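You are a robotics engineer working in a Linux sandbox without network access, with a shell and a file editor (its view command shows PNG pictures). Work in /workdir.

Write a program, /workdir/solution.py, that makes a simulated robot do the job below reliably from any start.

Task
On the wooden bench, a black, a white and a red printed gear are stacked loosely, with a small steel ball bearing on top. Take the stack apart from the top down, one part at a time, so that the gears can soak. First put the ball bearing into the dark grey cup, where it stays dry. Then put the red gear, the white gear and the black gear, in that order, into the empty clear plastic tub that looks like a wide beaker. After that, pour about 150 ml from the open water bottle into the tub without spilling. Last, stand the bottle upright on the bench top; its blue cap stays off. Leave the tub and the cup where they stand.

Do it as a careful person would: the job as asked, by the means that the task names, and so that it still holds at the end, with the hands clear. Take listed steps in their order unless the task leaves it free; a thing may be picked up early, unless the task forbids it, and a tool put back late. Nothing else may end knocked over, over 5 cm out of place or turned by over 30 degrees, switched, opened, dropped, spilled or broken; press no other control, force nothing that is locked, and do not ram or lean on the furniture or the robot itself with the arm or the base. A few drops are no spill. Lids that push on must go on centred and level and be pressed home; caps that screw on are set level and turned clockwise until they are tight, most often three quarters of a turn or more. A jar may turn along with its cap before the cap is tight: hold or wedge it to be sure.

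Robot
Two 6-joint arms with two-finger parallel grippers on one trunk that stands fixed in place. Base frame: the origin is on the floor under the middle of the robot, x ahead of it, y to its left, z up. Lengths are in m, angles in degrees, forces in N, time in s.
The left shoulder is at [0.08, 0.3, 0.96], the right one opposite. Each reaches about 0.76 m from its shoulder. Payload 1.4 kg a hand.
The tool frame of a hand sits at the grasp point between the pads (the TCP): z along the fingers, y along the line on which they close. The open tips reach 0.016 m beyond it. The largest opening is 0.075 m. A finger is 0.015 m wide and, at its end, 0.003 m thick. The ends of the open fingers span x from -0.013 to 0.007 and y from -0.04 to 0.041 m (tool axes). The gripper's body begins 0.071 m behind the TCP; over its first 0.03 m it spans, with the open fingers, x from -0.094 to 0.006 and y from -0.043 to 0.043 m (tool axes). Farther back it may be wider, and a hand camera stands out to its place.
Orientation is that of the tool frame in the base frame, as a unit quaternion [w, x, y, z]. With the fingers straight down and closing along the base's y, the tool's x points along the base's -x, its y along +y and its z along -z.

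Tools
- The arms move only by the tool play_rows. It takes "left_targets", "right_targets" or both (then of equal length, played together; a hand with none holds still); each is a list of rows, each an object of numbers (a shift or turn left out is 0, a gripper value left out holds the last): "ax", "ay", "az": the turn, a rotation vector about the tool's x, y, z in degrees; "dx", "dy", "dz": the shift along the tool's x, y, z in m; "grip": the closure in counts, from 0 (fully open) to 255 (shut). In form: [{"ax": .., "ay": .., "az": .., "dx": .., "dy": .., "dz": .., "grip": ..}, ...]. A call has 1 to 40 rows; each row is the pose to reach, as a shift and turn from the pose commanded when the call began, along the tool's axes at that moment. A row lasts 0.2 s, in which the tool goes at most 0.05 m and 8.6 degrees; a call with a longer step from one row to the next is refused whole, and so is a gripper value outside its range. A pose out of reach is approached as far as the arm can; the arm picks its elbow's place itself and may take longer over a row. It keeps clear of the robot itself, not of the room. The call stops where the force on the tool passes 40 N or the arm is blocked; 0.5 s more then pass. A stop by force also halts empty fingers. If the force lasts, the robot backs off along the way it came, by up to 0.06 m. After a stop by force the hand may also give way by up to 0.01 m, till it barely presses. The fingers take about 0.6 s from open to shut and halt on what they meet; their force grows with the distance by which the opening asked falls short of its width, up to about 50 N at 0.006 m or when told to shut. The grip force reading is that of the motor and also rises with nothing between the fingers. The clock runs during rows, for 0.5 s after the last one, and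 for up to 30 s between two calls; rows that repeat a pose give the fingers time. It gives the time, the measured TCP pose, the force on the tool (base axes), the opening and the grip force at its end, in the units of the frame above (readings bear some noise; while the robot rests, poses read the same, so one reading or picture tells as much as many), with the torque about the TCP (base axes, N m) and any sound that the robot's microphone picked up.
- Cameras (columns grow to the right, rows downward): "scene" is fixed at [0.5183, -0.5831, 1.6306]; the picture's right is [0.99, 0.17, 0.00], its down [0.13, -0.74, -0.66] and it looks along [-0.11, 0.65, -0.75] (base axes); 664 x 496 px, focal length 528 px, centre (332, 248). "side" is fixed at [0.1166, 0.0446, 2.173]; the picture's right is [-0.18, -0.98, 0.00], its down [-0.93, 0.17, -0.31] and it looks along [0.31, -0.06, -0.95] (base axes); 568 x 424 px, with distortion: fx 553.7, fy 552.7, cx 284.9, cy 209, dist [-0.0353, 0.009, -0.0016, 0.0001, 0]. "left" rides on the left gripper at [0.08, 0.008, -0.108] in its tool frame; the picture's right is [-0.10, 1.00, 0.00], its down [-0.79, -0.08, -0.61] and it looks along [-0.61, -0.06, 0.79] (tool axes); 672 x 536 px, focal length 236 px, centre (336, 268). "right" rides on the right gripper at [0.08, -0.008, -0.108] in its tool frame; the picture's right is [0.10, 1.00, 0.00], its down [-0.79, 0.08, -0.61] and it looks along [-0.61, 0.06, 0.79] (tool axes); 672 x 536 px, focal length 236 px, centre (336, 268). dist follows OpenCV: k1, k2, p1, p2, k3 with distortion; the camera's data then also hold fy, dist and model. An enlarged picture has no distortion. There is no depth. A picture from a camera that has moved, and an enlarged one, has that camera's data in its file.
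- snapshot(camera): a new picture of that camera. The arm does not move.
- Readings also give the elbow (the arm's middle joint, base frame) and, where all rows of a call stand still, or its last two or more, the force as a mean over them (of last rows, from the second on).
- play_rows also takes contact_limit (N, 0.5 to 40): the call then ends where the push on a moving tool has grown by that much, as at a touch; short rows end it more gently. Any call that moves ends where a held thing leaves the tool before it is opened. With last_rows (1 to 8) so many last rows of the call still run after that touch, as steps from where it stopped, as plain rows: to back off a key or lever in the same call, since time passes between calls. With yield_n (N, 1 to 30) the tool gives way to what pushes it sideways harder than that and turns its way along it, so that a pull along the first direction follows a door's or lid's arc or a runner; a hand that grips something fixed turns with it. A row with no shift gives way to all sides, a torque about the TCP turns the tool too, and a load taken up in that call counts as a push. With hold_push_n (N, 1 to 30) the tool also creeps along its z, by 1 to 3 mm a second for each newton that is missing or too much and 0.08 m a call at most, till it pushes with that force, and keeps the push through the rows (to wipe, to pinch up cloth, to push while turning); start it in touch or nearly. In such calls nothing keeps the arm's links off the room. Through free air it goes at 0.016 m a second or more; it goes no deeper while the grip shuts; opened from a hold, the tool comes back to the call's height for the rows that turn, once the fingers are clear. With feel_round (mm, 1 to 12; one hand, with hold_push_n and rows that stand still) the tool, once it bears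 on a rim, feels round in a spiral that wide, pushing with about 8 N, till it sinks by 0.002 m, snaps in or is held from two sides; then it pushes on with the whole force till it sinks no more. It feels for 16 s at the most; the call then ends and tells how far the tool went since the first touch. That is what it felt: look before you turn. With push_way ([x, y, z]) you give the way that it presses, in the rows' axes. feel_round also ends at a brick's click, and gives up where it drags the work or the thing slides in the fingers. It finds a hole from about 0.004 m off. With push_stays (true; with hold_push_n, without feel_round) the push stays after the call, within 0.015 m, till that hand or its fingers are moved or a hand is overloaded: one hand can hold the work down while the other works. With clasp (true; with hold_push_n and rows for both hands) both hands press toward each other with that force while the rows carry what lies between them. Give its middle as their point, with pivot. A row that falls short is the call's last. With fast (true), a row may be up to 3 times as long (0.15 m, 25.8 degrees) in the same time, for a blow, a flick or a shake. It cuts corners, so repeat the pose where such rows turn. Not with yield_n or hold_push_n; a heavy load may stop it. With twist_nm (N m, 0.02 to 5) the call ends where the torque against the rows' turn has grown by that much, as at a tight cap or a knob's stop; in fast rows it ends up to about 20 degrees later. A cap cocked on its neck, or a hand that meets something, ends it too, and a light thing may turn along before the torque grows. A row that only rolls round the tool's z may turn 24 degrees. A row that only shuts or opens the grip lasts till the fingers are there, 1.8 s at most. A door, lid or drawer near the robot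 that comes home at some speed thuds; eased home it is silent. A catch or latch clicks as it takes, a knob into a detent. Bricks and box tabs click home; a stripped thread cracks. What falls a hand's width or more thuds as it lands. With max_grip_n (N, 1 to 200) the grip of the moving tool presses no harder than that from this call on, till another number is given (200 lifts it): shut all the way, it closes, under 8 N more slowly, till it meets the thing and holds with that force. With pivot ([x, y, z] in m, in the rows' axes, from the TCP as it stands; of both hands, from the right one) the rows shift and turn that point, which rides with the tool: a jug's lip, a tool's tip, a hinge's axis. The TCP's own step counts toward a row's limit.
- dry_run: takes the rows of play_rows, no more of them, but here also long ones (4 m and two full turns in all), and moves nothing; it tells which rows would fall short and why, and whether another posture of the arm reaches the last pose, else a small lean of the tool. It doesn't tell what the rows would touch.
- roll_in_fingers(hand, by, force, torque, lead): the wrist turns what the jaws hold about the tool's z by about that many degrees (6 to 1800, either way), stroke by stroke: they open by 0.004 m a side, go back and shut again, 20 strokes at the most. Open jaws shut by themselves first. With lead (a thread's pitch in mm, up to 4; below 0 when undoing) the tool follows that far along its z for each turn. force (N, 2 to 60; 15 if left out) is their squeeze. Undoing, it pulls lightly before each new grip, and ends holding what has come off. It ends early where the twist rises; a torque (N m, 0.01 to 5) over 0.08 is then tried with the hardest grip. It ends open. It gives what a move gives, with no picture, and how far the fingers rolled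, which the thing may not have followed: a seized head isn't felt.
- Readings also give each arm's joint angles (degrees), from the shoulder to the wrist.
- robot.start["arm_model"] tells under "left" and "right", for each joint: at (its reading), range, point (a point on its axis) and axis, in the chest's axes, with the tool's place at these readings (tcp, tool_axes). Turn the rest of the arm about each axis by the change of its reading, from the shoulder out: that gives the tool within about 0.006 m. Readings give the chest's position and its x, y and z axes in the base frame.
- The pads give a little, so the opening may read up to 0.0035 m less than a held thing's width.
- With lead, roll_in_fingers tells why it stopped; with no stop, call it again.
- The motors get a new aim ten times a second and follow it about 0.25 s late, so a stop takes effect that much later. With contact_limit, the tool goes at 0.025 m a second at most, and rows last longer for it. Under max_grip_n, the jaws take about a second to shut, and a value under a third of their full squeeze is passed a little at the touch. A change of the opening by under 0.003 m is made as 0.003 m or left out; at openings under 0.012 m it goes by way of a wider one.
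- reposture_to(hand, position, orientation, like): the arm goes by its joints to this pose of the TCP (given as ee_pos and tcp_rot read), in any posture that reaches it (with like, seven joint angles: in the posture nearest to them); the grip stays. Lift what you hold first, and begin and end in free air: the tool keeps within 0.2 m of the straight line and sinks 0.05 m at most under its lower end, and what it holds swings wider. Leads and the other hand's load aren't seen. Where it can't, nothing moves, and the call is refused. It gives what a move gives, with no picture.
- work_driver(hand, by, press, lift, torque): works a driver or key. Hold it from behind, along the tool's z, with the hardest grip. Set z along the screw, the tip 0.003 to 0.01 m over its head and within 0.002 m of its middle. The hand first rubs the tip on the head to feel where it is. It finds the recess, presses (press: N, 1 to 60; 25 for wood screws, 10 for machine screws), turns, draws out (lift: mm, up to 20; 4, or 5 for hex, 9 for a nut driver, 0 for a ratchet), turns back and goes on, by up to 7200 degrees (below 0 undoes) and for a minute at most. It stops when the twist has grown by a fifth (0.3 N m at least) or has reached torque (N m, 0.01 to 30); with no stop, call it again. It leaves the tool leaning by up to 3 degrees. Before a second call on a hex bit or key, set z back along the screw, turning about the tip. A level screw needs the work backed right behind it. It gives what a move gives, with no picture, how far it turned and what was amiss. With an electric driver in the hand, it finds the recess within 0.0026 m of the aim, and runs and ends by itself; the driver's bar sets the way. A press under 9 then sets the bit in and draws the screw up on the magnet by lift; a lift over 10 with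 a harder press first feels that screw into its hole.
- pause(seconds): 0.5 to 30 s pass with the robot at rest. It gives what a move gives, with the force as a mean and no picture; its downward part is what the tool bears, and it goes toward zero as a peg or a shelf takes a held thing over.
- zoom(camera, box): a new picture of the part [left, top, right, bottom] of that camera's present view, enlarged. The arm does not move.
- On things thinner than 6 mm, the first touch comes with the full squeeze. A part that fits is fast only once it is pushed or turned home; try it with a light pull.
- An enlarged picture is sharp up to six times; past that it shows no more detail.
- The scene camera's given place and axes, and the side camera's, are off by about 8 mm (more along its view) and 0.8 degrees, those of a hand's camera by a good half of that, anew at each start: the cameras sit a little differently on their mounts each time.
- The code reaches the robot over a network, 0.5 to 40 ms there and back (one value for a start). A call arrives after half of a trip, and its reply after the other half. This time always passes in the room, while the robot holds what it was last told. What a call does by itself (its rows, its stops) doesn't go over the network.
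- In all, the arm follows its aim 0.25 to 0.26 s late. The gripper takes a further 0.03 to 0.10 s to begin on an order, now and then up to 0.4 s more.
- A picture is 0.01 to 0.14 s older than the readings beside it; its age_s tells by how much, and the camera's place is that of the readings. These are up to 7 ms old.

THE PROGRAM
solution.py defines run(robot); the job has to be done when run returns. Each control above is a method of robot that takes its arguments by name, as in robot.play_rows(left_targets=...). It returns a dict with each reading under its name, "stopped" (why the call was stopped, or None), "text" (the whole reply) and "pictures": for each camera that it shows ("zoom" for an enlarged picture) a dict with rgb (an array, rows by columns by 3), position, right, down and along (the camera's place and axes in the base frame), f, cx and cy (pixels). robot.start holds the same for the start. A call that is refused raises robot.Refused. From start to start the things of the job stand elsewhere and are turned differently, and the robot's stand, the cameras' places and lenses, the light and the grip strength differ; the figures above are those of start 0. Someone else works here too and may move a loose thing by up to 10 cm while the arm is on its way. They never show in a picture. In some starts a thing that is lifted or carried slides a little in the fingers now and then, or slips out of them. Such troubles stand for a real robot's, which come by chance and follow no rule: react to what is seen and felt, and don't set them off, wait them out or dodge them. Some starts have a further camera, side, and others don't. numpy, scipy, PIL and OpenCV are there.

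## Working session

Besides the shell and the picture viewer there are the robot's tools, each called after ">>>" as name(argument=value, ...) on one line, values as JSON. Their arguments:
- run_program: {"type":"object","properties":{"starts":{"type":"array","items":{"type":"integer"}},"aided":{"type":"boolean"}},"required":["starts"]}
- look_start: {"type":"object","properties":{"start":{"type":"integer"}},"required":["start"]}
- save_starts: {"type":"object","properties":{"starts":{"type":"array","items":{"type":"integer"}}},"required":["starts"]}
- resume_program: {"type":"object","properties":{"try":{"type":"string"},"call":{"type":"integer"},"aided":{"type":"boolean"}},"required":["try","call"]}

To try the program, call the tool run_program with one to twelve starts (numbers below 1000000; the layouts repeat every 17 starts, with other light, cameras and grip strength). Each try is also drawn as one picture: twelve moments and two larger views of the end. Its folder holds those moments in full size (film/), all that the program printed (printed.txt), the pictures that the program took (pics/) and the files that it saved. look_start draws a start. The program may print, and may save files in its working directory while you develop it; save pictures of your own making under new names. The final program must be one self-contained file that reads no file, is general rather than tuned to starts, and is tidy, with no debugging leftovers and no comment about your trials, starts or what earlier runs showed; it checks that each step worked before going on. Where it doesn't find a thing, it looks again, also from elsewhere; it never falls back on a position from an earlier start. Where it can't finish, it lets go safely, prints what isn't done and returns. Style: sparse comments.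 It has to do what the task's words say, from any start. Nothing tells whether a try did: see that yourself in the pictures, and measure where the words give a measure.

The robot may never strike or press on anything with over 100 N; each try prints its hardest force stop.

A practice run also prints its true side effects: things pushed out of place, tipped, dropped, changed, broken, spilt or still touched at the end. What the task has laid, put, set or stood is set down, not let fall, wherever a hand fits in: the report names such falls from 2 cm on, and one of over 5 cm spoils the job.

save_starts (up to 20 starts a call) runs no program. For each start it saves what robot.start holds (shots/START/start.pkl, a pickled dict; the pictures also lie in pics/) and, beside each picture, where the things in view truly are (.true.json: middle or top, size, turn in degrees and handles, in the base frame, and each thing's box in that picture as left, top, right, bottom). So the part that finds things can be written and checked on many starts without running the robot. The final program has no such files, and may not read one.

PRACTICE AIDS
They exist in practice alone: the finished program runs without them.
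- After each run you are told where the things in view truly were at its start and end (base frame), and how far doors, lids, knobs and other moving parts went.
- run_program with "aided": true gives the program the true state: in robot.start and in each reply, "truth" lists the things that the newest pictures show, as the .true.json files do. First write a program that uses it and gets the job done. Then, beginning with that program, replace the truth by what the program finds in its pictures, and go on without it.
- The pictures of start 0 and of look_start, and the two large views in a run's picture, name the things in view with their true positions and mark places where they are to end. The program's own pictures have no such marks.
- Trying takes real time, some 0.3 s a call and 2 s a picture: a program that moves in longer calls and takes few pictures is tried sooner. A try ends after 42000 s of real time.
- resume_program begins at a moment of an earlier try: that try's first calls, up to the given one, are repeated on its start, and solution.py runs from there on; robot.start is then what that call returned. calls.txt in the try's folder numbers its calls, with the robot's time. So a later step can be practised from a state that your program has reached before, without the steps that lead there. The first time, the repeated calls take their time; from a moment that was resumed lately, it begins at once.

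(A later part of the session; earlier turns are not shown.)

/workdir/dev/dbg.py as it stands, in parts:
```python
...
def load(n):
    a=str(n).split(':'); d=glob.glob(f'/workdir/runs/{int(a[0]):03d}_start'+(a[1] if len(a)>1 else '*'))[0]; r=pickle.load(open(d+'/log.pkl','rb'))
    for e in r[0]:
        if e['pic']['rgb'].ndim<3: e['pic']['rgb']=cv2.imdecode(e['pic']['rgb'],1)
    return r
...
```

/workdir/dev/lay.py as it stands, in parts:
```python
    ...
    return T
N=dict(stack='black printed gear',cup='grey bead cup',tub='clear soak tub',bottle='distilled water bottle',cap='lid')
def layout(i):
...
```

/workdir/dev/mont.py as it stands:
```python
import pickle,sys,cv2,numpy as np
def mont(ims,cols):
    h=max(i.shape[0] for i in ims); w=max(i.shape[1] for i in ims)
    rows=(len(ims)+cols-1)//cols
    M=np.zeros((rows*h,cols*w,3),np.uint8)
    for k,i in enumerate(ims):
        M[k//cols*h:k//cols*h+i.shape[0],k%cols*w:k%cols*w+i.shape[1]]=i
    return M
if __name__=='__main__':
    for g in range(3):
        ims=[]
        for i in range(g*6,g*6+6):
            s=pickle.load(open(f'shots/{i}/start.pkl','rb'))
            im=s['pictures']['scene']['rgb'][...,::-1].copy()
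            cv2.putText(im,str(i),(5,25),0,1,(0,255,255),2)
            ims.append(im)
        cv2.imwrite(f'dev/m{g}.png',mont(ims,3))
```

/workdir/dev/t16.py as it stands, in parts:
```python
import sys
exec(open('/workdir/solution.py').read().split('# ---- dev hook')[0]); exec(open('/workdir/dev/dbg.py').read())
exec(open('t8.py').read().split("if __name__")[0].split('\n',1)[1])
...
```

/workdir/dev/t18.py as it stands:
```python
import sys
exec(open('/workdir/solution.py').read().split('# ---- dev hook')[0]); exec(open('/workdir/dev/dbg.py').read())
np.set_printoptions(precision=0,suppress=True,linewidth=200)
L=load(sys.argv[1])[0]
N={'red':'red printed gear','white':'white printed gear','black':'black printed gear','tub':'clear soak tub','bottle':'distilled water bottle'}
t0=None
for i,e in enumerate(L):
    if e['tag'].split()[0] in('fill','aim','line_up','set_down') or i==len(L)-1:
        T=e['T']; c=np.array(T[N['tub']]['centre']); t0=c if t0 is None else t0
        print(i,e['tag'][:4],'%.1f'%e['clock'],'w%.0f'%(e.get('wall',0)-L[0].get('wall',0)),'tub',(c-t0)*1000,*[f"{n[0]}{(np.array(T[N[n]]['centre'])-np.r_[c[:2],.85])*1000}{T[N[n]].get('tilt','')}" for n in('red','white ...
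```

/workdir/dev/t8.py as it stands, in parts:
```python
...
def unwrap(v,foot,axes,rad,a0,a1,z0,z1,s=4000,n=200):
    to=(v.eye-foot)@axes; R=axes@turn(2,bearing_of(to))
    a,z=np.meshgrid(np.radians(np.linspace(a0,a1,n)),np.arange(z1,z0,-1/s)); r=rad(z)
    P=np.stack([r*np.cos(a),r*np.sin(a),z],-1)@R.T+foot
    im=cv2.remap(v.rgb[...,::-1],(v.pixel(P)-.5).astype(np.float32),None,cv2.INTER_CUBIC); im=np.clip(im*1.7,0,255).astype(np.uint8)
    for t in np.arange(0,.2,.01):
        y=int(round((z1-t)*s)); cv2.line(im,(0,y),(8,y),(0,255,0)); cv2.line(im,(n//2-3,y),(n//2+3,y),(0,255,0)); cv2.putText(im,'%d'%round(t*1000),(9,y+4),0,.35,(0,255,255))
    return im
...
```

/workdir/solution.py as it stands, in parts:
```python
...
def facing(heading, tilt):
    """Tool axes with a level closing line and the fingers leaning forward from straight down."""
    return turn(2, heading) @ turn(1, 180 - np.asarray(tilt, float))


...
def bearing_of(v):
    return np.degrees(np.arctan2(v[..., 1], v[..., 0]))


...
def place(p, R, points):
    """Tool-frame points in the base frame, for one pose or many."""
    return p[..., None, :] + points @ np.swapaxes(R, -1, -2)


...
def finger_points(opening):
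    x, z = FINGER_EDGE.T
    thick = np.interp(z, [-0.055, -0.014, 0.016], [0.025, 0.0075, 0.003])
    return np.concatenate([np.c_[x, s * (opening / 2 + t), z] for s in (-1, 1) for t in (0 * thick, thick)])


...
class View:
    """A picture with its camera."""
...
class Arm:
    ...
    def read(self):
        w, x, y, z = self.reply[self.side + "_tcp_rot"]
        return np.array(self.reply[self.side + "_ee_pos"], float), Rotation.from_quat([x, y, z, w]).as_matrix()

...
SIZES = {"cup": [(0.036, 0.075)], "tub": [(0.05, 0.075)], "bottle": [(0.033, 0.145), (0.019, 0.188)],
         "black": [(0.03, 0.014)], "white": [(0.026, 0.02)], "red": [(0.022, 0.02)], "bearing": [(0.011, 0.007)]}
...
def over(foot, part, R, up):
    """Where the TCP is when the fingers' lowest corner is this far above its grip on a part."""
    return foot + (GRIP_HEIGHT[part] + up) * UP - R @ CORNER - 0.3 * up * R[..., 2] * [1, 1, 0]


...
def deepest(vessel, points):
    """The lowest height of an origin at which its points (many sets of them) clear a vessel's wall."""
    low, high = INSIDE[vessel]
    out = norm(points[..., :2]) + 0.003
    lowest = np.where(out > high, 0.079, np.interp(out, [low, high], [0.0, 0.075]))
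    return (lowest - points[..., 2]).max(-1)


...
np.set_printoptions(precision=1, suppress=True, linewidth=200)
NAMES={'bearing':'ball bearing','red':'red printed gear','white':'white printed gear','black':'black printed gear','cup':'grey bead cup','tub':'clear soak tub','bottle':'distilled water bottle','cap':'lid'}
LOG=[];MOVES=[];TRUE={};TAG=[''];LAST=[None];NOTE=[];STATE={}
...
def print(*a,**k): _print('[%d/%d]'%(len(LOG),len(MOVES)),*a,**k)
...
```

View /workdir/dev/a.png

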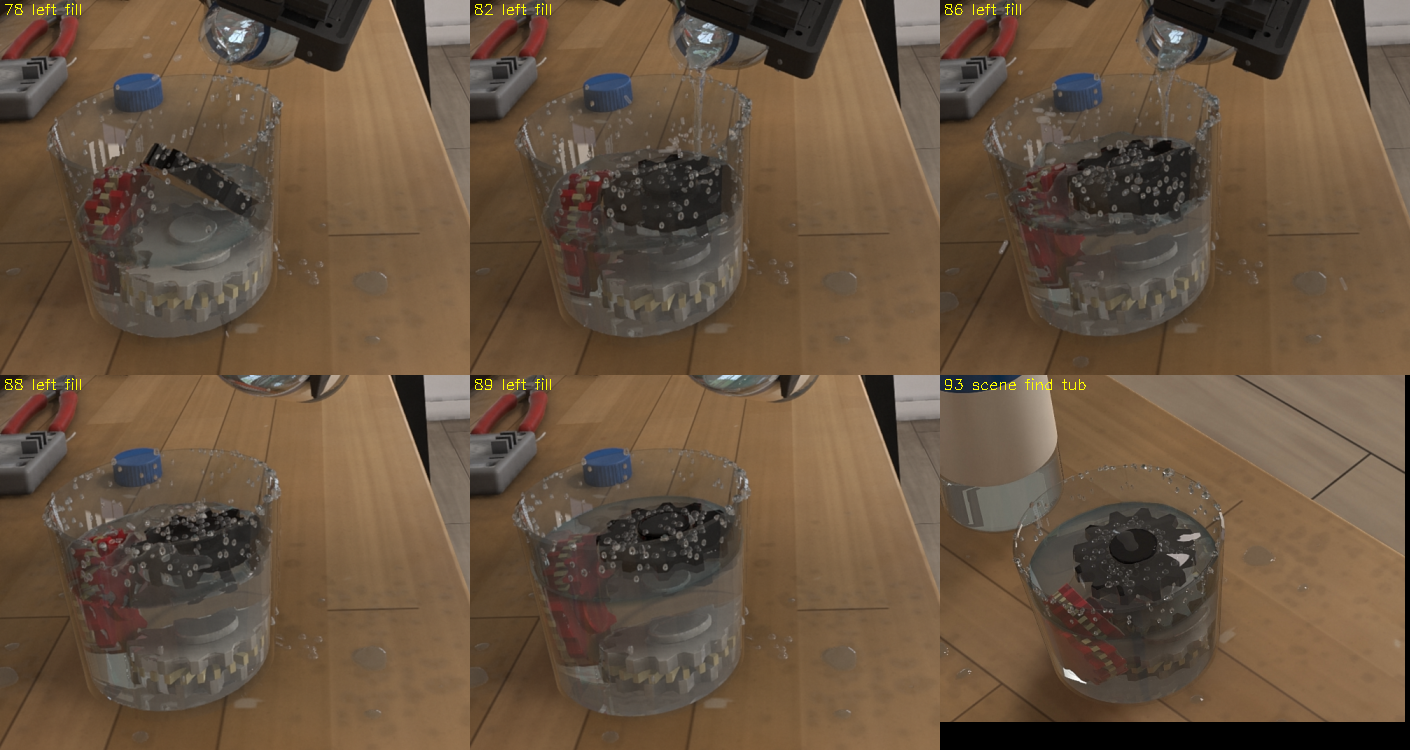

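```bash
cd /workdir/dev; sed -i "s/'%.1f'%e\['clock'\]/'%.1f'%e['read']['clock']/" t18.py; python t18.py 16:42; ls ../runs; for r in ../runs/014* ../runs/015*; do echo $r; ls $r; done
```

```text
60 line 201.4 w0 tub [0. 0. 0.] r[ 4. -1. 14.]0 w[-14.  -4.  31.]17 b[ 0. -2. 51.]2 b[ -12. -116.  215.]3
61 aim  206.8 w0 tub [0. 0. 0.] r[ 4. -1. 14.]0 w[-14.  -4.  31.]17 b[ 0. -2. 51.]2 b[ -22. -112.  149.]43
62 aim  208.8 w0 tub [0. 0. 0.] r[ 4. -1. 14.]0 w[-14.  -4.  31.]17 b[ 0. -2. 51.]2 b[ -21. -120.  131.]52
63 aim  211.5 w0 tub [0. 0. 0.] r[ 4. -1. 14.]0 w[-14.  -4.  31.]17 b[ 0. -2. 51.]2 b[ -18. -120.  113.]68
64 fill 214.3 w0 tub [0. 0. 0.] r[ 4. -1. 14.]0 w[-14.  -4.  31.]17 b[ 0. -2. 51.]2 b[ -19. -122.  107.]73
65 fill 215.5 w0 tub [0. 0. 0.] r[ 4. -1. 14.]0 w[-14.  -4.  31.]17 b[ 0. -2. 51.]2 b[ -19. -120.  103.]75
66 fill 216.7 w0 tub [0. 0. 0.] r[ 4. -1. 14.]0 w[-14.  -4.  31.]17 b[ 0. -2. 51.]2 b[ -19. -121.  102.]76
67 fill 217.8 w0 tub [0. 0. 0.] r[ 4. -1. 14.]0 w[-14.  -4.  31.]17 b[ 0. -2. 51.]2 b[ -17. -122.  103.]76
68 fill 219.0 w0 tub [0. 0. 0.] r[ 4. -1. 14.]0 w[-14.  -4.  31.]17 b[ 0. -2. 51.]2 b[ -18. -123.   98.]78
69 fill 220.2 w0 tub [0. 0. 0.] r[ 4. -1. 14.]0 w[-14.  -4.  32.]16 b[ 0. -2. 51.]2 b[ -18. -123.   98.]79
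70 fill 221.4 w0 tub [0. 0. 0.] r[ 4. -1. 14.]0 w[-14.  -4.  31.]16 b[ 0. -2. 51.]2 b[ -18. -123.   96.]80
71 fill 222.6 w0 tub [0. 0. 0.] r[ 4. -1. 14.]0 w[-14.  -4.  31.]16 b[ 0. -2. 51.]3 b[ -18. -122.   95.]81
72 fill 223.7 w0 tub [2. 2. 0.] r[24.  1. 26.]89 w[-12.   4.  15.]1 b[-12.  -2.  35.]14 b[ -19. -124.   96.]81
73 fill 224.9 w0 tub [10.  6.  0.] r[24. -2. 26.]90 w[-14.   3.  19.]11 b[-13.  -2.  36.]16 b[ -27. -129.   96.]82
74 fill 226.8 w0 tub [15.  6.  0.] r[24. -5. 25.]90 w[-11.   6.  15.]1 b[-12.   0.  34.]15 b[ -32. -129.   95.]82
75 fill 227.9 w0 tub [17.  0.  0.] r[24. -3. 25.]89 w[-11.   5.  16.]2 b[-12.   2.  35.]14 b[ -35. -123.   91.]83
76 fill 258.9 w0 tub [26. -5.  0.] r[24. -5. 26.]90 w[-8. 11. 16.]5 b[-11. -16.  36.]51 b[ -42. -118.   93.]84
77 fill 261.3 w0 tub [26. -5.  0.] r[24. -5. 26.]90 w[-8. 11. 16.]5 b[-11. -16.  36.]50 b[ -42. -118.   94.]84
78 fill 262.4 w0 tub [26. -5.  0.] r[24. -5. 26.]90 w[-8. 11. 16.]5 b[-11. -16.  36.]50 b[ -44. -120.   93.]85
79 fill 263.6 w0 tub [26. -5.  0.] r[24. -5. 26.]90 w[-8. 11. 16.]5 b[-11. -16.  36.]50 b[ -44. -118.   93.]85
80 fill 264.8 w0 tub [26. -5.  0.] r[24. -5. 26.]90 w[-8. 11. 16.]5 b[-11. -16.  36.]50 b[ -44. -118.   94.]86
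81 fill 266.0 w0 tub [26. -5.  0.] r[24. -5. 26.]90 w[-8. 11. 16.]5 b[-11. -15.  36.]50 b[ -43. -119.   93.]87
82 fill 267.2 w0 tub [26. -5.  0.] r[24. -3. 25.]90 w[-12.   7.  14.]0 b[-12.   1.  40.]1 b[ -43. -118.   95.]87
83 fill 268.4 w0 tub [27. -6.  0.] r[24. -3. 26.]88 w[-11.   7.  14.]0 b[-12.  -2.  42.]2 b[ -45. -118.   95.]88
84 fill 269.5 w0 tub [27. -6.  0.] r[24. -3. 27.]76 w[-11.   7.  14.]0 b[-13.   0.  43.]3 b[ -45. -117.   97.]88
85 fill 270.7 w0 tub [27. -6.  0.] r[24. -3. 27.]76 w[-11.   7.  14.]0 b[-13.   2.  44.]1 b[ -45. -117.   98.]89
86 fill 271.8 w0 tub [27. -6.  0.] r[24. -3. 28.]75 w[-11.   7.  14.]0 b[-13.   3.  48.]1 b[ -44. -117.   98.]90
87 fill 273.0 w0 tub [27. -6.  0.] r[25. -3. 32.]73 w[-12.   7.  14.]0 b[-13.   1.  50.]1 b[ -45. -117.   99.]91
88 fill 276.3 w0 tub [27. -6.  0.] r[25. -3. 33.]73 w[-12.   6.  14.]0 b[-14.  -1.  52.]4 b[ -46. -117.  113.]70
89 fill 279.8 w0 tub [27. -6.  0.] r[24. -2. 28.]74 w[-12.   5.  14.]0 b[-12.  -3.  52.]0 b[ -46. -117.  113.]70
90 set_ 300.3 w0 tub [27. -6.  0.] r[24. -2. 28.]74 w[-12.   5.  14.]0 b[-12.  -5.  47.]1 b[ -39. -130.  201.]1
91 set_ 304.5 w0 tub [27. -6.  0.] r[24. -2. 28.]74 w[-12.   5.  14.]0 b[-12.  -5.  50.]0 b[ -32. -132.   95.]2
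98 find 313.1 w0 tub [27. -6.  0.] r[24. -2. 28.]74 w[-12.   5.  14.]0 b[-12.  -5.  50.]1 b[ -28. -131.   94.]0
002_start11
003_start11
004_start16
005_start2
006_start15
007_start3
007_start7
008_start0
009_start0
010_start1
011_start1
012_start4
013_start0
013_start13
014_start20
014_start22
015_start23
015_start31
016_start34
016_start42
016_start48
016_start49
../runs/014_start20
calls.txt
film
film.png
log.pkl
pics
printed.txt
solution.py
../runs/014_start22
calls.txt
film
film.png
log.pkl
pics
printed.txt
solution.py
../runs/015_start23
calls.txt
film
film.png
log.pkl
pics
printed.txt
solution.py
../runs/015_start31
calls.txt
film
film.png
log.pkl
pics
printed.txt
solution.py
```

```bash
cd /workdir/dev; for r in 14:20 14:22 15:23 15:31; do echo $r; python t18.py $r | awk 'NR%3==1'; done
```

```text
14:20
62 line 185.7 w0 tub [0. 0. 0.] r[ 11. -12.  14.]0 w[-9. 13. 29.]90 b[13. -8. 45.]42 b[  30. -111.  212.]3
65 aim  192.4 w0 tub [0. 0. 0.] r[ 11. -12.  14.]0 w[-9. 13. 29.]90 b[13. -8. 45.]42 b[ 17. -94. 126.]52
68 aim  193.8 w0 tub [0. 0. 0.] r[ 11. -12.  14.]0 w[-9. 13. 29.]90 b[13. -8. 45.]42 b[ 18. -93. 120.]57
14:22
58 line 189.2 w0 tub [0. 0. 0.] r[-12.  -5.  14.]0 w[-9. -7. 34.]1 b[ 5. 13. 47.]14 b[  -6. -110.  208.]7
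61 aim  195.9 w0 tub [0. 0. 0.] r[-12.  -5.  14.]0 w[-9. -7. 34.]1 b[ 5. 13. 47.]14 b[-12. -93. 130.]54
64 aim  197.3 w0 tub [0. 0. 0.] r[-12.  -5.  14.]0 w[-9. -7. 34.]1 b[ 5. 13. 47.]14 b[-10. -92. 123.]60
15:23
58 line 197.1 w0 tub [0. 0. 0.] r[12. 11. 14.]0 w[ -8. -13.  26.]31 b[-14.   1.  45.]25 b[ 24. -97. 208.]4
61 aim  205.4 w0 tub [0. 0. 0.] r[12. 11. 14.]0 w[ -8. -13.  26.]31 b[-14.   1.  45.]25 b[  23. -102.  121.]61
64 fill 208.2 w0 tub [0. 0. 0.] r[12. 11. 14.]0 w[ -8. -13.  26.]31 b[-14.   1.  45.]25 b[  22. -103.  103.]71
67 fill 210.4 w0 tub [0. 0. 0.] r[12. 11. 14.]0 w[ -8. -13.  26.]31 b[-14.   1.  45.]25 b[  24. -103.   98.]75
70 fill 212.6 w0 tub [0. 0. 0.] r[12. 11. 14.]0 w[ -8. -13.  26.]31 b[-14.   1.  45.]25 b[  23. -103.   98.]78
73 fill 214.8 w0 tub [0. 0. 0.] r[12. 11. 14.]0 w[ -8. -13.  26.]31 b[-14.   1.  45.]25 b[  23. -102.  100.]81
76 fill 217.1 w0 tub [0. 0. 0.] r[12. 11. 14.]0 w[ -9. -13.  26.]31 b[-14.   1.  45.]24 b[  23. -101.  104.]85
81 find 247.9 w0 tub [0. 0. 0.] r[12. 11. 14.]0 w[ -9. -13.  26.]31 b[-14.   1.  45.]25 b[160.  10.  94.]0
15:31
58 line 186.8 w0 tub [0. 0. 0.] r[ 2. -2. 14.]0 w[12.  9. 33.]12 b[ 2.  1. 51.]7 b[  8. -99. 225.]2
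68 aim  249.0 w0 tub [0. 0. 0.] r[ 2. -2. 14.]0 w[12.  9. 33.]12 b[ 2.  1. 51.]7 b[   4. -108.  161.]42
71 fill 253.4 w0 tub [0. 0. 0.] r[ 2. -2. 14.]0 w[12.  9. 33.]12 b[ 2.  1. 51.]7 b[  -4. -100.  130.]70
74 fill 255.9 w0 tub [0. 0. 0.] r[ 2. -2. 14.]0 w[12.  9. 33.]12 b[ 2.  1. 51.]7 b[ -3. -99. 121.]77
77 fill 258.2 w0 tub [0. 0. 0.] r[ 2. -2. 14.]0 w[12.  9. 33.]12 b[ 2.  1. 51.]7 b[ -2. -99. 117.]80
80 fill 260.4 w0 tub [0. 0. 0.] r[-3. -9. 14.]0 w[12. 10. 30.]17 b[-4. 13. 47.]14 b[ -1. -99. 122.]84
83 fill 262.5 w0 tub [0. 0. 0.] r[-3. -9. 14.]0 w[12. 10. 30.]17 b[-4. 13. 47.]14 b[  1. -98. 128.]88
86 fill 265.3 w0 tub [0. 0. 0.] r[-3. -9. 14.]0 w[12.  9. 30.]17 b[-4. 13. 47.]19 b[  -2. -100.  142.]67
```

```bash
cd /workdir/dev; cat > t19.py <<'E'
import sys
exec(open('/workdir/solution.py').read().split('# ---- dev hook')[0]); exec(open('/workdir/dev/dbg.py').read())
np.set_printoptions(precision=0,suppress=True,linewidth=200)
N={'bearing':'ball bearing','red':'red printed gear','white':'white printed gear','black':'black printed gear','tub':'clear soak tub','bottle':'distilled water bottle'}
def ht(r,h):
    w,x,y,z=r[h+'_tcp_rot']; R=Rotation.from_quat([x,y,z,w]).as_matrix(); return '%s h%.0f t%.0f'%(h[0],bearing_of(R[:,1])-90,np.degrees(np.arccos(-R[2,2])))
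for run in sys.argv[1:]:
    L,M=load(run)[:2]; print(run)
    for n in('red','white','black'):
        tk=[e for e in L if e['tag']=='take '+n]; pu=[i for i,e in enumerate(L) if e['tag']=='put '+n]
        if not pu: continue
        h=tk[-1]['cam']; e=L[pu[-1]]; mv=[m for m in M if m[3]=='put '+n][-1][2]
        aft=[x for x in L[pu[-1]+1:] if x['tag']=='find tub'][0]['T']
        c=np.r_[e['T'][N['tub']]['centre'][:2],.85]
        f=lambda T,n:f"{(np.array(T[N[n]]['centre'])-c)*1000}{T[N[n]].get('tilt','')}"
        print(' ',n,'grasp',ht(tk[-1]['read'],h),'rel',ht(mv,h),'over',f(e['T'],n),'move',(np.array(mv[h+'_ee_pos'])-e['read'][h+'_ee_pos'])*1000,'after',*[f(aft,k) for k in('red','white','black')[:1+('red','white','black').index(n)]],'tub',(np.array(aft[N['tub']]['centre'])-e['T'][N['tub']]['centre'])*1000)
E
python t19.py 14:20 14:22 15:23 15:31 16:42; cat t16.py; cat lay.py; python lay.py
```

```text
14:20
  red grasp l h-20 t25 rel l h-39 t35 over [11. -8. 82.]11 move [  1.  -1. -45.] after [ 12. -11.  14.]0 tub [0. 0. 0.]
  white grasp l h-21 t23 rel l h-39 t31 over [-2.  1. 91.]8 move [ -0.   1. -37.] after [ 11. -10.  14.]0 [-11.  16.  30.]90 tub [-1.  2.  0.]
  black grasp l h-26 t25 rel l h-39 t32 over [-4.  4. 83.]6 move [  1.  -2. -22.] after [ 11. -12.  14.]0 [-9. 13. 29.]90 [13. -8. 45.]42 tub [0. 0. 0.]
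14:22
  red grasp r h33 t23 rel r h22 t11 over [-12.  -7.  83.]12 move [ -1.   1. -49.] after [-14.  -3.  14.]0 tub [-1.  2.  0.]
  white grasp r h27 t23 rel r h23 t12 over [-9. -6. 84.]11 move [ -2.   1. -42.] after [-13.  -5.  14.]0 [-10.  -7.  34.]0 tub [-1.  0.  0.]
  black grasp r h-263 t31 rel r h23 t32 over [-5. -2. 85.]3 move [  1.  -0. -29.] after [-13.  -4.  14.]0 [-10.  -6.  34.]1 [ 4. 14. 47.]14 tub [-1.  1.  0.]
15:23
  red grasp r h38 t36 rel r h27 t35 over [15.  6. 80.]3 move [ -2.   2. -47.] after [10. 10. 14.]0 tub [-2.  2.  0.]
  white grasp l h-25 t21 rel l h-38 t39 over [ 1.  1. 86.]17 move [  1.  -0. -37.] after [13. 12. 14.]0 [ -6. -13.  26.]32 tub [0. 1. 0.]
  black grasp l h-25 t24 rel l h-38 t39 over [ 0.  2. 82.]16 move [  0.   1. -20.] after [12. 11. 14.]0 [ -8. -13.  26.]31 [-14.   1.  45.]25 tub [0. 0. 0.]
15:31
  red grasp r h31 t44 rel r h20 t51 over [ 5. -1. 83.]6 move [ -1.   2. -35.] after [ 6. -1. 14.]0 tub [ 0. -2.  0.]
  white grasp r h21 t42 rel r h20 t48 over [ 6. -1. 83.]5 move [  1.  -1. -33.] after [ 5. -3. 14.]0 [13.  7. 33.]14 tub [ 2. -3.  0.]
  black grasp r h16 t43 rel r h19 t49 over [-1.  0. 86.]5 move [  2.   0. -29.] after [ 0. -2. 14.]0 [10.  9. 33.]12 [ 0.  1. 51.]7 tub [-2.  0.  0.]
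16:42
  red grasp r h29 t28 rel r h17 t23 over [ 4. -2. 90.]5 move [ -1.  -0. -50.] after [ 2. -5. 14.]0 tub [ 0. -3.  0.]
  white grasp r h30 t28 rel r h17 t20 over [-5. -2. 83.]9 move [  1.   0. -43.] after [ 2. -2. 14.]0 [-16.  -5.  31.]17 tub [-2. -1.  0.]
  black grasp r h30 t28 rel r h17 t30 over [-2. -3. 84.]3 move [  2.   1. -32.] after [ 4. -1. 14.]0 [-14.  -4.  31.]17 [ 0. -2. 51.]2 tub [0. 0. 0.]
import sys
exec(open('/workdir/solution.py').read().split('# ---- dev hook')[0]); exec(open('/workdir/dev/dbg.py').read())
exec(open('t8.py').read().split("if __name__")[0].split('\n',1)[1])
rt=lambda z:.0384+(z-.003)*(.0462-.0384)/.072
L=load('15:31')[0]; ims=[]
for i in(62,94):
    n,g,f,A,s=L[i]['fits'][0]; ims.append(unwrap(View(L[i]['pic']),f,A,lambda z:.0315+0*z,100,260,.02,.13))
n,g,f,A,s=L[91]['fits'][0]; v=View(L[91]['pic']); ims.append(np.vstack([unwrap(v,f,A,rt,-85,85,-.005,.055),unwrap(v,f,A,rt,95,265,-.005,.055)]))
v=View(L[87]['pic']); f,A,s=locate(View(L[71]['pic']),SHAPES['tub'],L[67]['fits'][0][2],reach=.01,lean=1); ims.append(np.vstack([unwrap(v,f,A,rt,-85,85,-.005,.055),unwrap(v,f,A,rt,95,265,-.005,.055)]))
ims=[cv2.copyMakeBorder(i,0,536-i.shape[0],0,0,0) for i in ims]
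top=np.hstack(ims+[L[94]['pic']['rgb'][:,140:524,::-1].copy() if 0 else cv2.resize(L[94]['pic']['rgb'][...,::-1],(718,536))[:,100:644]])
bot=np.hstack([L[87]['pic']['rgb'][::-1,::-1,::-1],cv2.resize(L[91]['pic']['rgb'][...,::-1],(718,536))[:,23:695]])
cv2.imwrite('a.png',np.vstack([top,bot]))
import json,glob,numpy as np
def things(i):
    T={}
    for f in glob.glob(f'/workdir/shots/{i}/pics/*.true.json'):
        for t in json.load(open(f))['things']: T[t['name']]=t
    return T
N=dict(stack='black printed gear',cup='grey bead cup',tub='clear soak tub',bottle='distilled water bottle',cap='lid')
def layout(i):
    T=things(i); return {k:np.array(T[n]['centre'][:2]) for k,n in N.items() if n in T}
if __name__=='__main__':
    for i in range(17):
        L=layout(i); print(i,' '.join(f"{k}({v[0]:.3f},{v[1]:.3f})" for k,v in L.items()),'tub-bottle %.3f'%np.linalg.norm(L['tub']-L['bottle']),'tub-stack %.3f'%np.linalg.norm(L['tub']-L['stack']),'b-s %.3f'%np.linalg.norm(L['bottle']-L['stack']))
0 stack(0.540,-0.030) cup(0.502,0.136) tub(0.488,-0.242) bottle(0.635,-0.195) cap(0.600,-0.380) tub-bottle 0.154 tub-stack 0.218 b-s 0.190
1 stack(0.540,0.070) cup(0.506,0.191) tub(0.442,-0.042) bottle(0.504,-0.189) cap(0.600,-0.280) tub-bottle 0.160 tub-stack 0.149 b-s 0.261
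2 stack(0.540,0.020) cup(0.513,0.230) tub(0.478,-0.169) bottle(0.588,-0.179) tub-bottle 0.110 tub-stack 0.199 b-s 0.205
3 stack(0.540,0.070) cup(0.580,0.168) tub(0.472,-0.036) bottle(0.534,-0.180) cap(0.600,-0.280) tub-bottle 0.157 tub-stack 0.126 b-s 0.250
4 stack(0.590,0.020) cup(0.555,0.173) tub(0.566,-0.102) bottle(0.575,-0.241) cap(0.650,-0.330) tub-bottle 0.139 tub-stack 0.124 b-s 0.261
5 stack(0.490,-0.030) cup(0.460,0.067) tub(0.413,-0.160) bottle(0.570,-0.224) cap(0.550,-0.380) tub-bottle 0.170 tub-stack 0.151 b-s 0.210
6 stack(0.540,0.070) cup(0.475,0.270) tub(0.520,-0.068) bottle(0.655,-0.074) cap(0.600,-0.280) tub-bottle 0.135 tub-stack 0.139 b-s 0.184
7 stack(0.540,0.070) cup(0.531,0.166) tub(0.484,-0.174) bottle(0.634,-0.096) cap(0.600,-0.280) tub-bottle 0.169 tub-stack 0.250 b-s 0.191
8 stack(0.540,-0.030) cup(0.595,0.106) tub(0.509,-0.170) bottle(0.498,-0.311) cap(0.600,-0.380) tub-bottle 0.141 tub-stack 0.143 b-s 0.284
9 stack(0.490,0.020) cup(0.420,0.231) tub(0.526,-0.099) bottle(0.452,-0.261) cap(0.550,-0.330) tub-bottle 0.178 tub-stack 0.124 b-s 0.284
10 stack(0.540,0.020) cup(0.461,0.251) tub(0.557,-0.101) bottle(0.490,-0.294) cap(0.600,-0.330) tub-bottle 0.204 tub-stack 0.122 b-s 0.318
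11 stack(0.490,0.020) cup(0.443,0.147) tub(0.437,-0.210) bottle(0.521,-0.091) cap(0.550,-0.330) tub-bottle 0.146 tub-stack 0.236 b-s 0.115
12 stack(0.590,0.070) cup(0.507,0.167) tub(0.499,-0.088) bottle(0.553,-0.288) cap(0.650,-0.280) tub-bottle 0.207 tub-stack 0.182 b-s 0.360
13 stack(0.590,0.020) cup(0.631,0.141) tub(0.499,-0.090) bottle(0.664,-0.187) cap(0.650,-0.330) tub-bottle 0.191 tub-stack 0.143 b-s 0.220
14 stack(0.590,0.020) cup(0.506,0.149) tub(0.629,-0.094) bottle(0.591,-0.259) cap(0.650,-0.330) tub-bottle 0.169 tub-stack 0.120 b-s 0.279
15 stack(0.540,0.020) cup(0.582,0.138) tub(0.575,-0.181) bottle(0.508,-0.308) cap(0.600,-0.330) tub-bottle 0.144 tub-stack 0.204 b-s 0.330
16 stack(0.590,0.020) cup(0.572,0.107) tub(0.518,-0.144) bottle(0.660,-0.240) cap(0.650,-0.330) tub-bottle 0.171 tub-stack 0.179 b-s 0.269
```

```bash
cd /workdir/dev; cat > t20.py <<'E'
exec(open('/workdir/solution.py').read().split('# ---- dev hook')[0])
np.set_printoptions(precision=0,suppress=True,linewidth=200)
for part,rest in(('red',.004),('white',.024),('black',.044)):
    print(part,'cols ahead -6..15 step 3')
    for t in(15,20,25,30,35,40,45,50):
        R=facing(0,t); p=over(np.zeros(3),part,R,0)
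        pts=np.r_[place(p,R,finger_points(2*SIZES[part][0][0]+.004))]
        print(t,np.array([deepest('tub',pts+[a,0,0])-rest for a in np.arange(-6,16,3)/1000])*1000)
E
python t20.py; python lm.py 16:42 3 0.7 30 41 52 32 43 54
```

```text
red cols ahead -6..15 step 3
15 [22. 22. 22. 30. 34. 39. 47. 47.]
20 [21. 21. 21. 19. 28. 36. 36. 45.]
25 [29. 23. 23. 23. 17. 26. 35. 38.]
30 [31. 31. 26. 25. 25. 25. 19. 33.]
35 [39. 33. 33. 33. 27. 27. 27. 21.]
40 [41. 41. 35. 35. 35. 30. 30. 30.]
45 [43. 43. 38. 38. 38. 38. 33. 33.]
50 [45. 45. 45. 41. 41. 41. 36. 36.]
white cols ahead -6..15 step 3
15 [ 6. 10. 10. 19. 19. 27. 27. 36.]
20 [ 8.  8.  8.  8. 16. 25. 25. 35.]
25 [15.  9.  9.  9.  6. 15. 24. 27.]
30 [17. 17. 11. 11. 11.  7. 13. 22.]
35 [19. 19. 19. 13. 13. 13. 13. 13.]
40 [26. 21. 21. 21. 15. 15. 15. 15.]
45 [28. 23. 23. 23. 18. 18. 18. 18.]
50 [30. 30. 25. 25. 25. 21. 21. 21.]
black cols ahead -6..15 step 3
15 [-5.  1.  1.  9.  9. 18. 18. 28.]
20 [-4. -4. -2.  2.  7. 13. 17. 27.]
25 [ 4. -3. -3. -3.  6.  6. 16. 26.]
30 [ 5.  0. -1. -1. -1.  4. 15. 19.]
35 [ 6.  6.  1.  1.  1.  1.  4. 15.]
40 [ 8.  8.  8.  3.  3.  3.  3. 13.]
45 [15. 10. 10.  6.  5.  5.  5.  6.]
50 [17. 12. 12. 12.  7.  7.  7.  7.]
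```

View /workdir/dev/a.png

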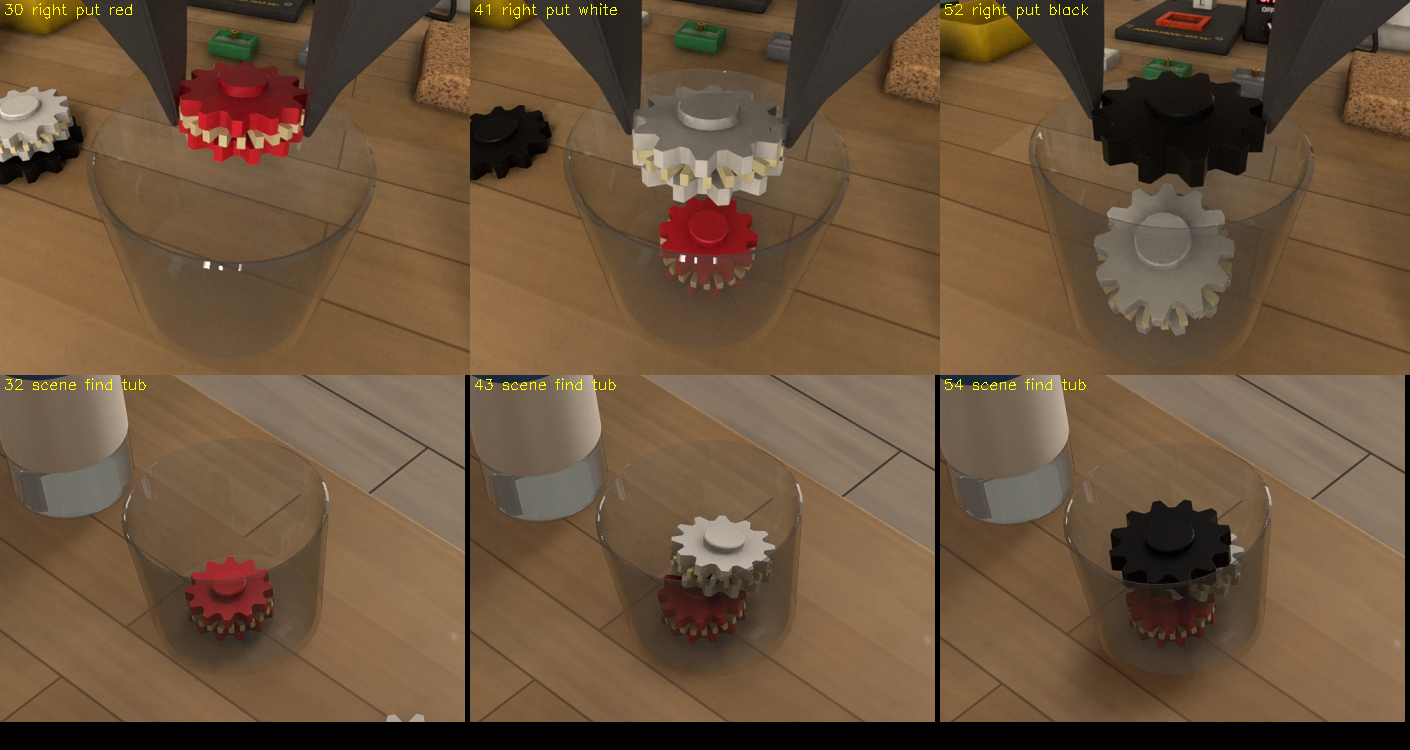

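```bash
cd /workdir/dev; cat t8.py | head -12; cat > t21.py <<'E'
import sys
exec(open('/workdir/solution.py').read().split('# ---- dev hook')[0]); exec(open('/workdir/dev/dbg.py').read())
exec(open('t8.py').read().split("if __name__")[0].split('\n',1)[1])
ims=[];raw=[]
for run in sys.argv[1:]:
    L=load(run)[0]; idx=[i for i,e in enumerate(L) if e['tag']=='find bottle' and e['cam']=='scene']
    for i in (idx[0],idx[-1]):
        n,g,f,A,s=L[i]['fits'][0]; ims.append(unwrap(View(L[i]['pic']),f,A,lambda z:.0315+0*z,120,240,.02,.13)); raw.append(L[i]['pic']['rgb'][:,190:190+ims[-1].shape[1],::-1])
cv2.imwrite('a.png',np.vstack([np.hstack(ims),np.hstack(raw)]))
E
python t21.py 16:42 15:23 15:31
```

```text
for f in('k','v0','s','dbg'): exec(open(f'/workdir/dev/{f}.py').read())
def unwrap(v,foot,axes,rad,a0,a1,z0,z1,s=4000,n=200):
    to=(v.eye-foot)@axes; R=axes@turn(2,bearing_of(to))
    a,z=np.meshgrid(np.radians(np.linspace(a0,a1,n)),np.arange(z1,z0,-1/s)); r=rad(z)
    P=np.stack([r*np.cos(a),r*np.sin(a),z],-1)@R.T+foot
    im=cv2.remap(v.rgb[...,::-1],(v.pixel(P)-.5).astype(np.float32),None,cv2.INTER_CUBIC); im=np.clip(im*1.7,0,255).astype(np.uint8)
    for t in np.arange(0,.2,.01):
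        y=int(round((z1-t)*s)); cv2.line(im,(0,y),(8,y),(0,255,0)); cv2.line(im,(n//2-3,y),(n//2+3,y),(0,255,0)); cv2.putText(im,'%d'%round(t*1000),(9,y+4),0,.35,(0,255,255))
    return im
if __name__=='__main__':
  ims=[]
  rt=lambda z:.0384+(z-.003)*(.0462-.0384)/.072
```

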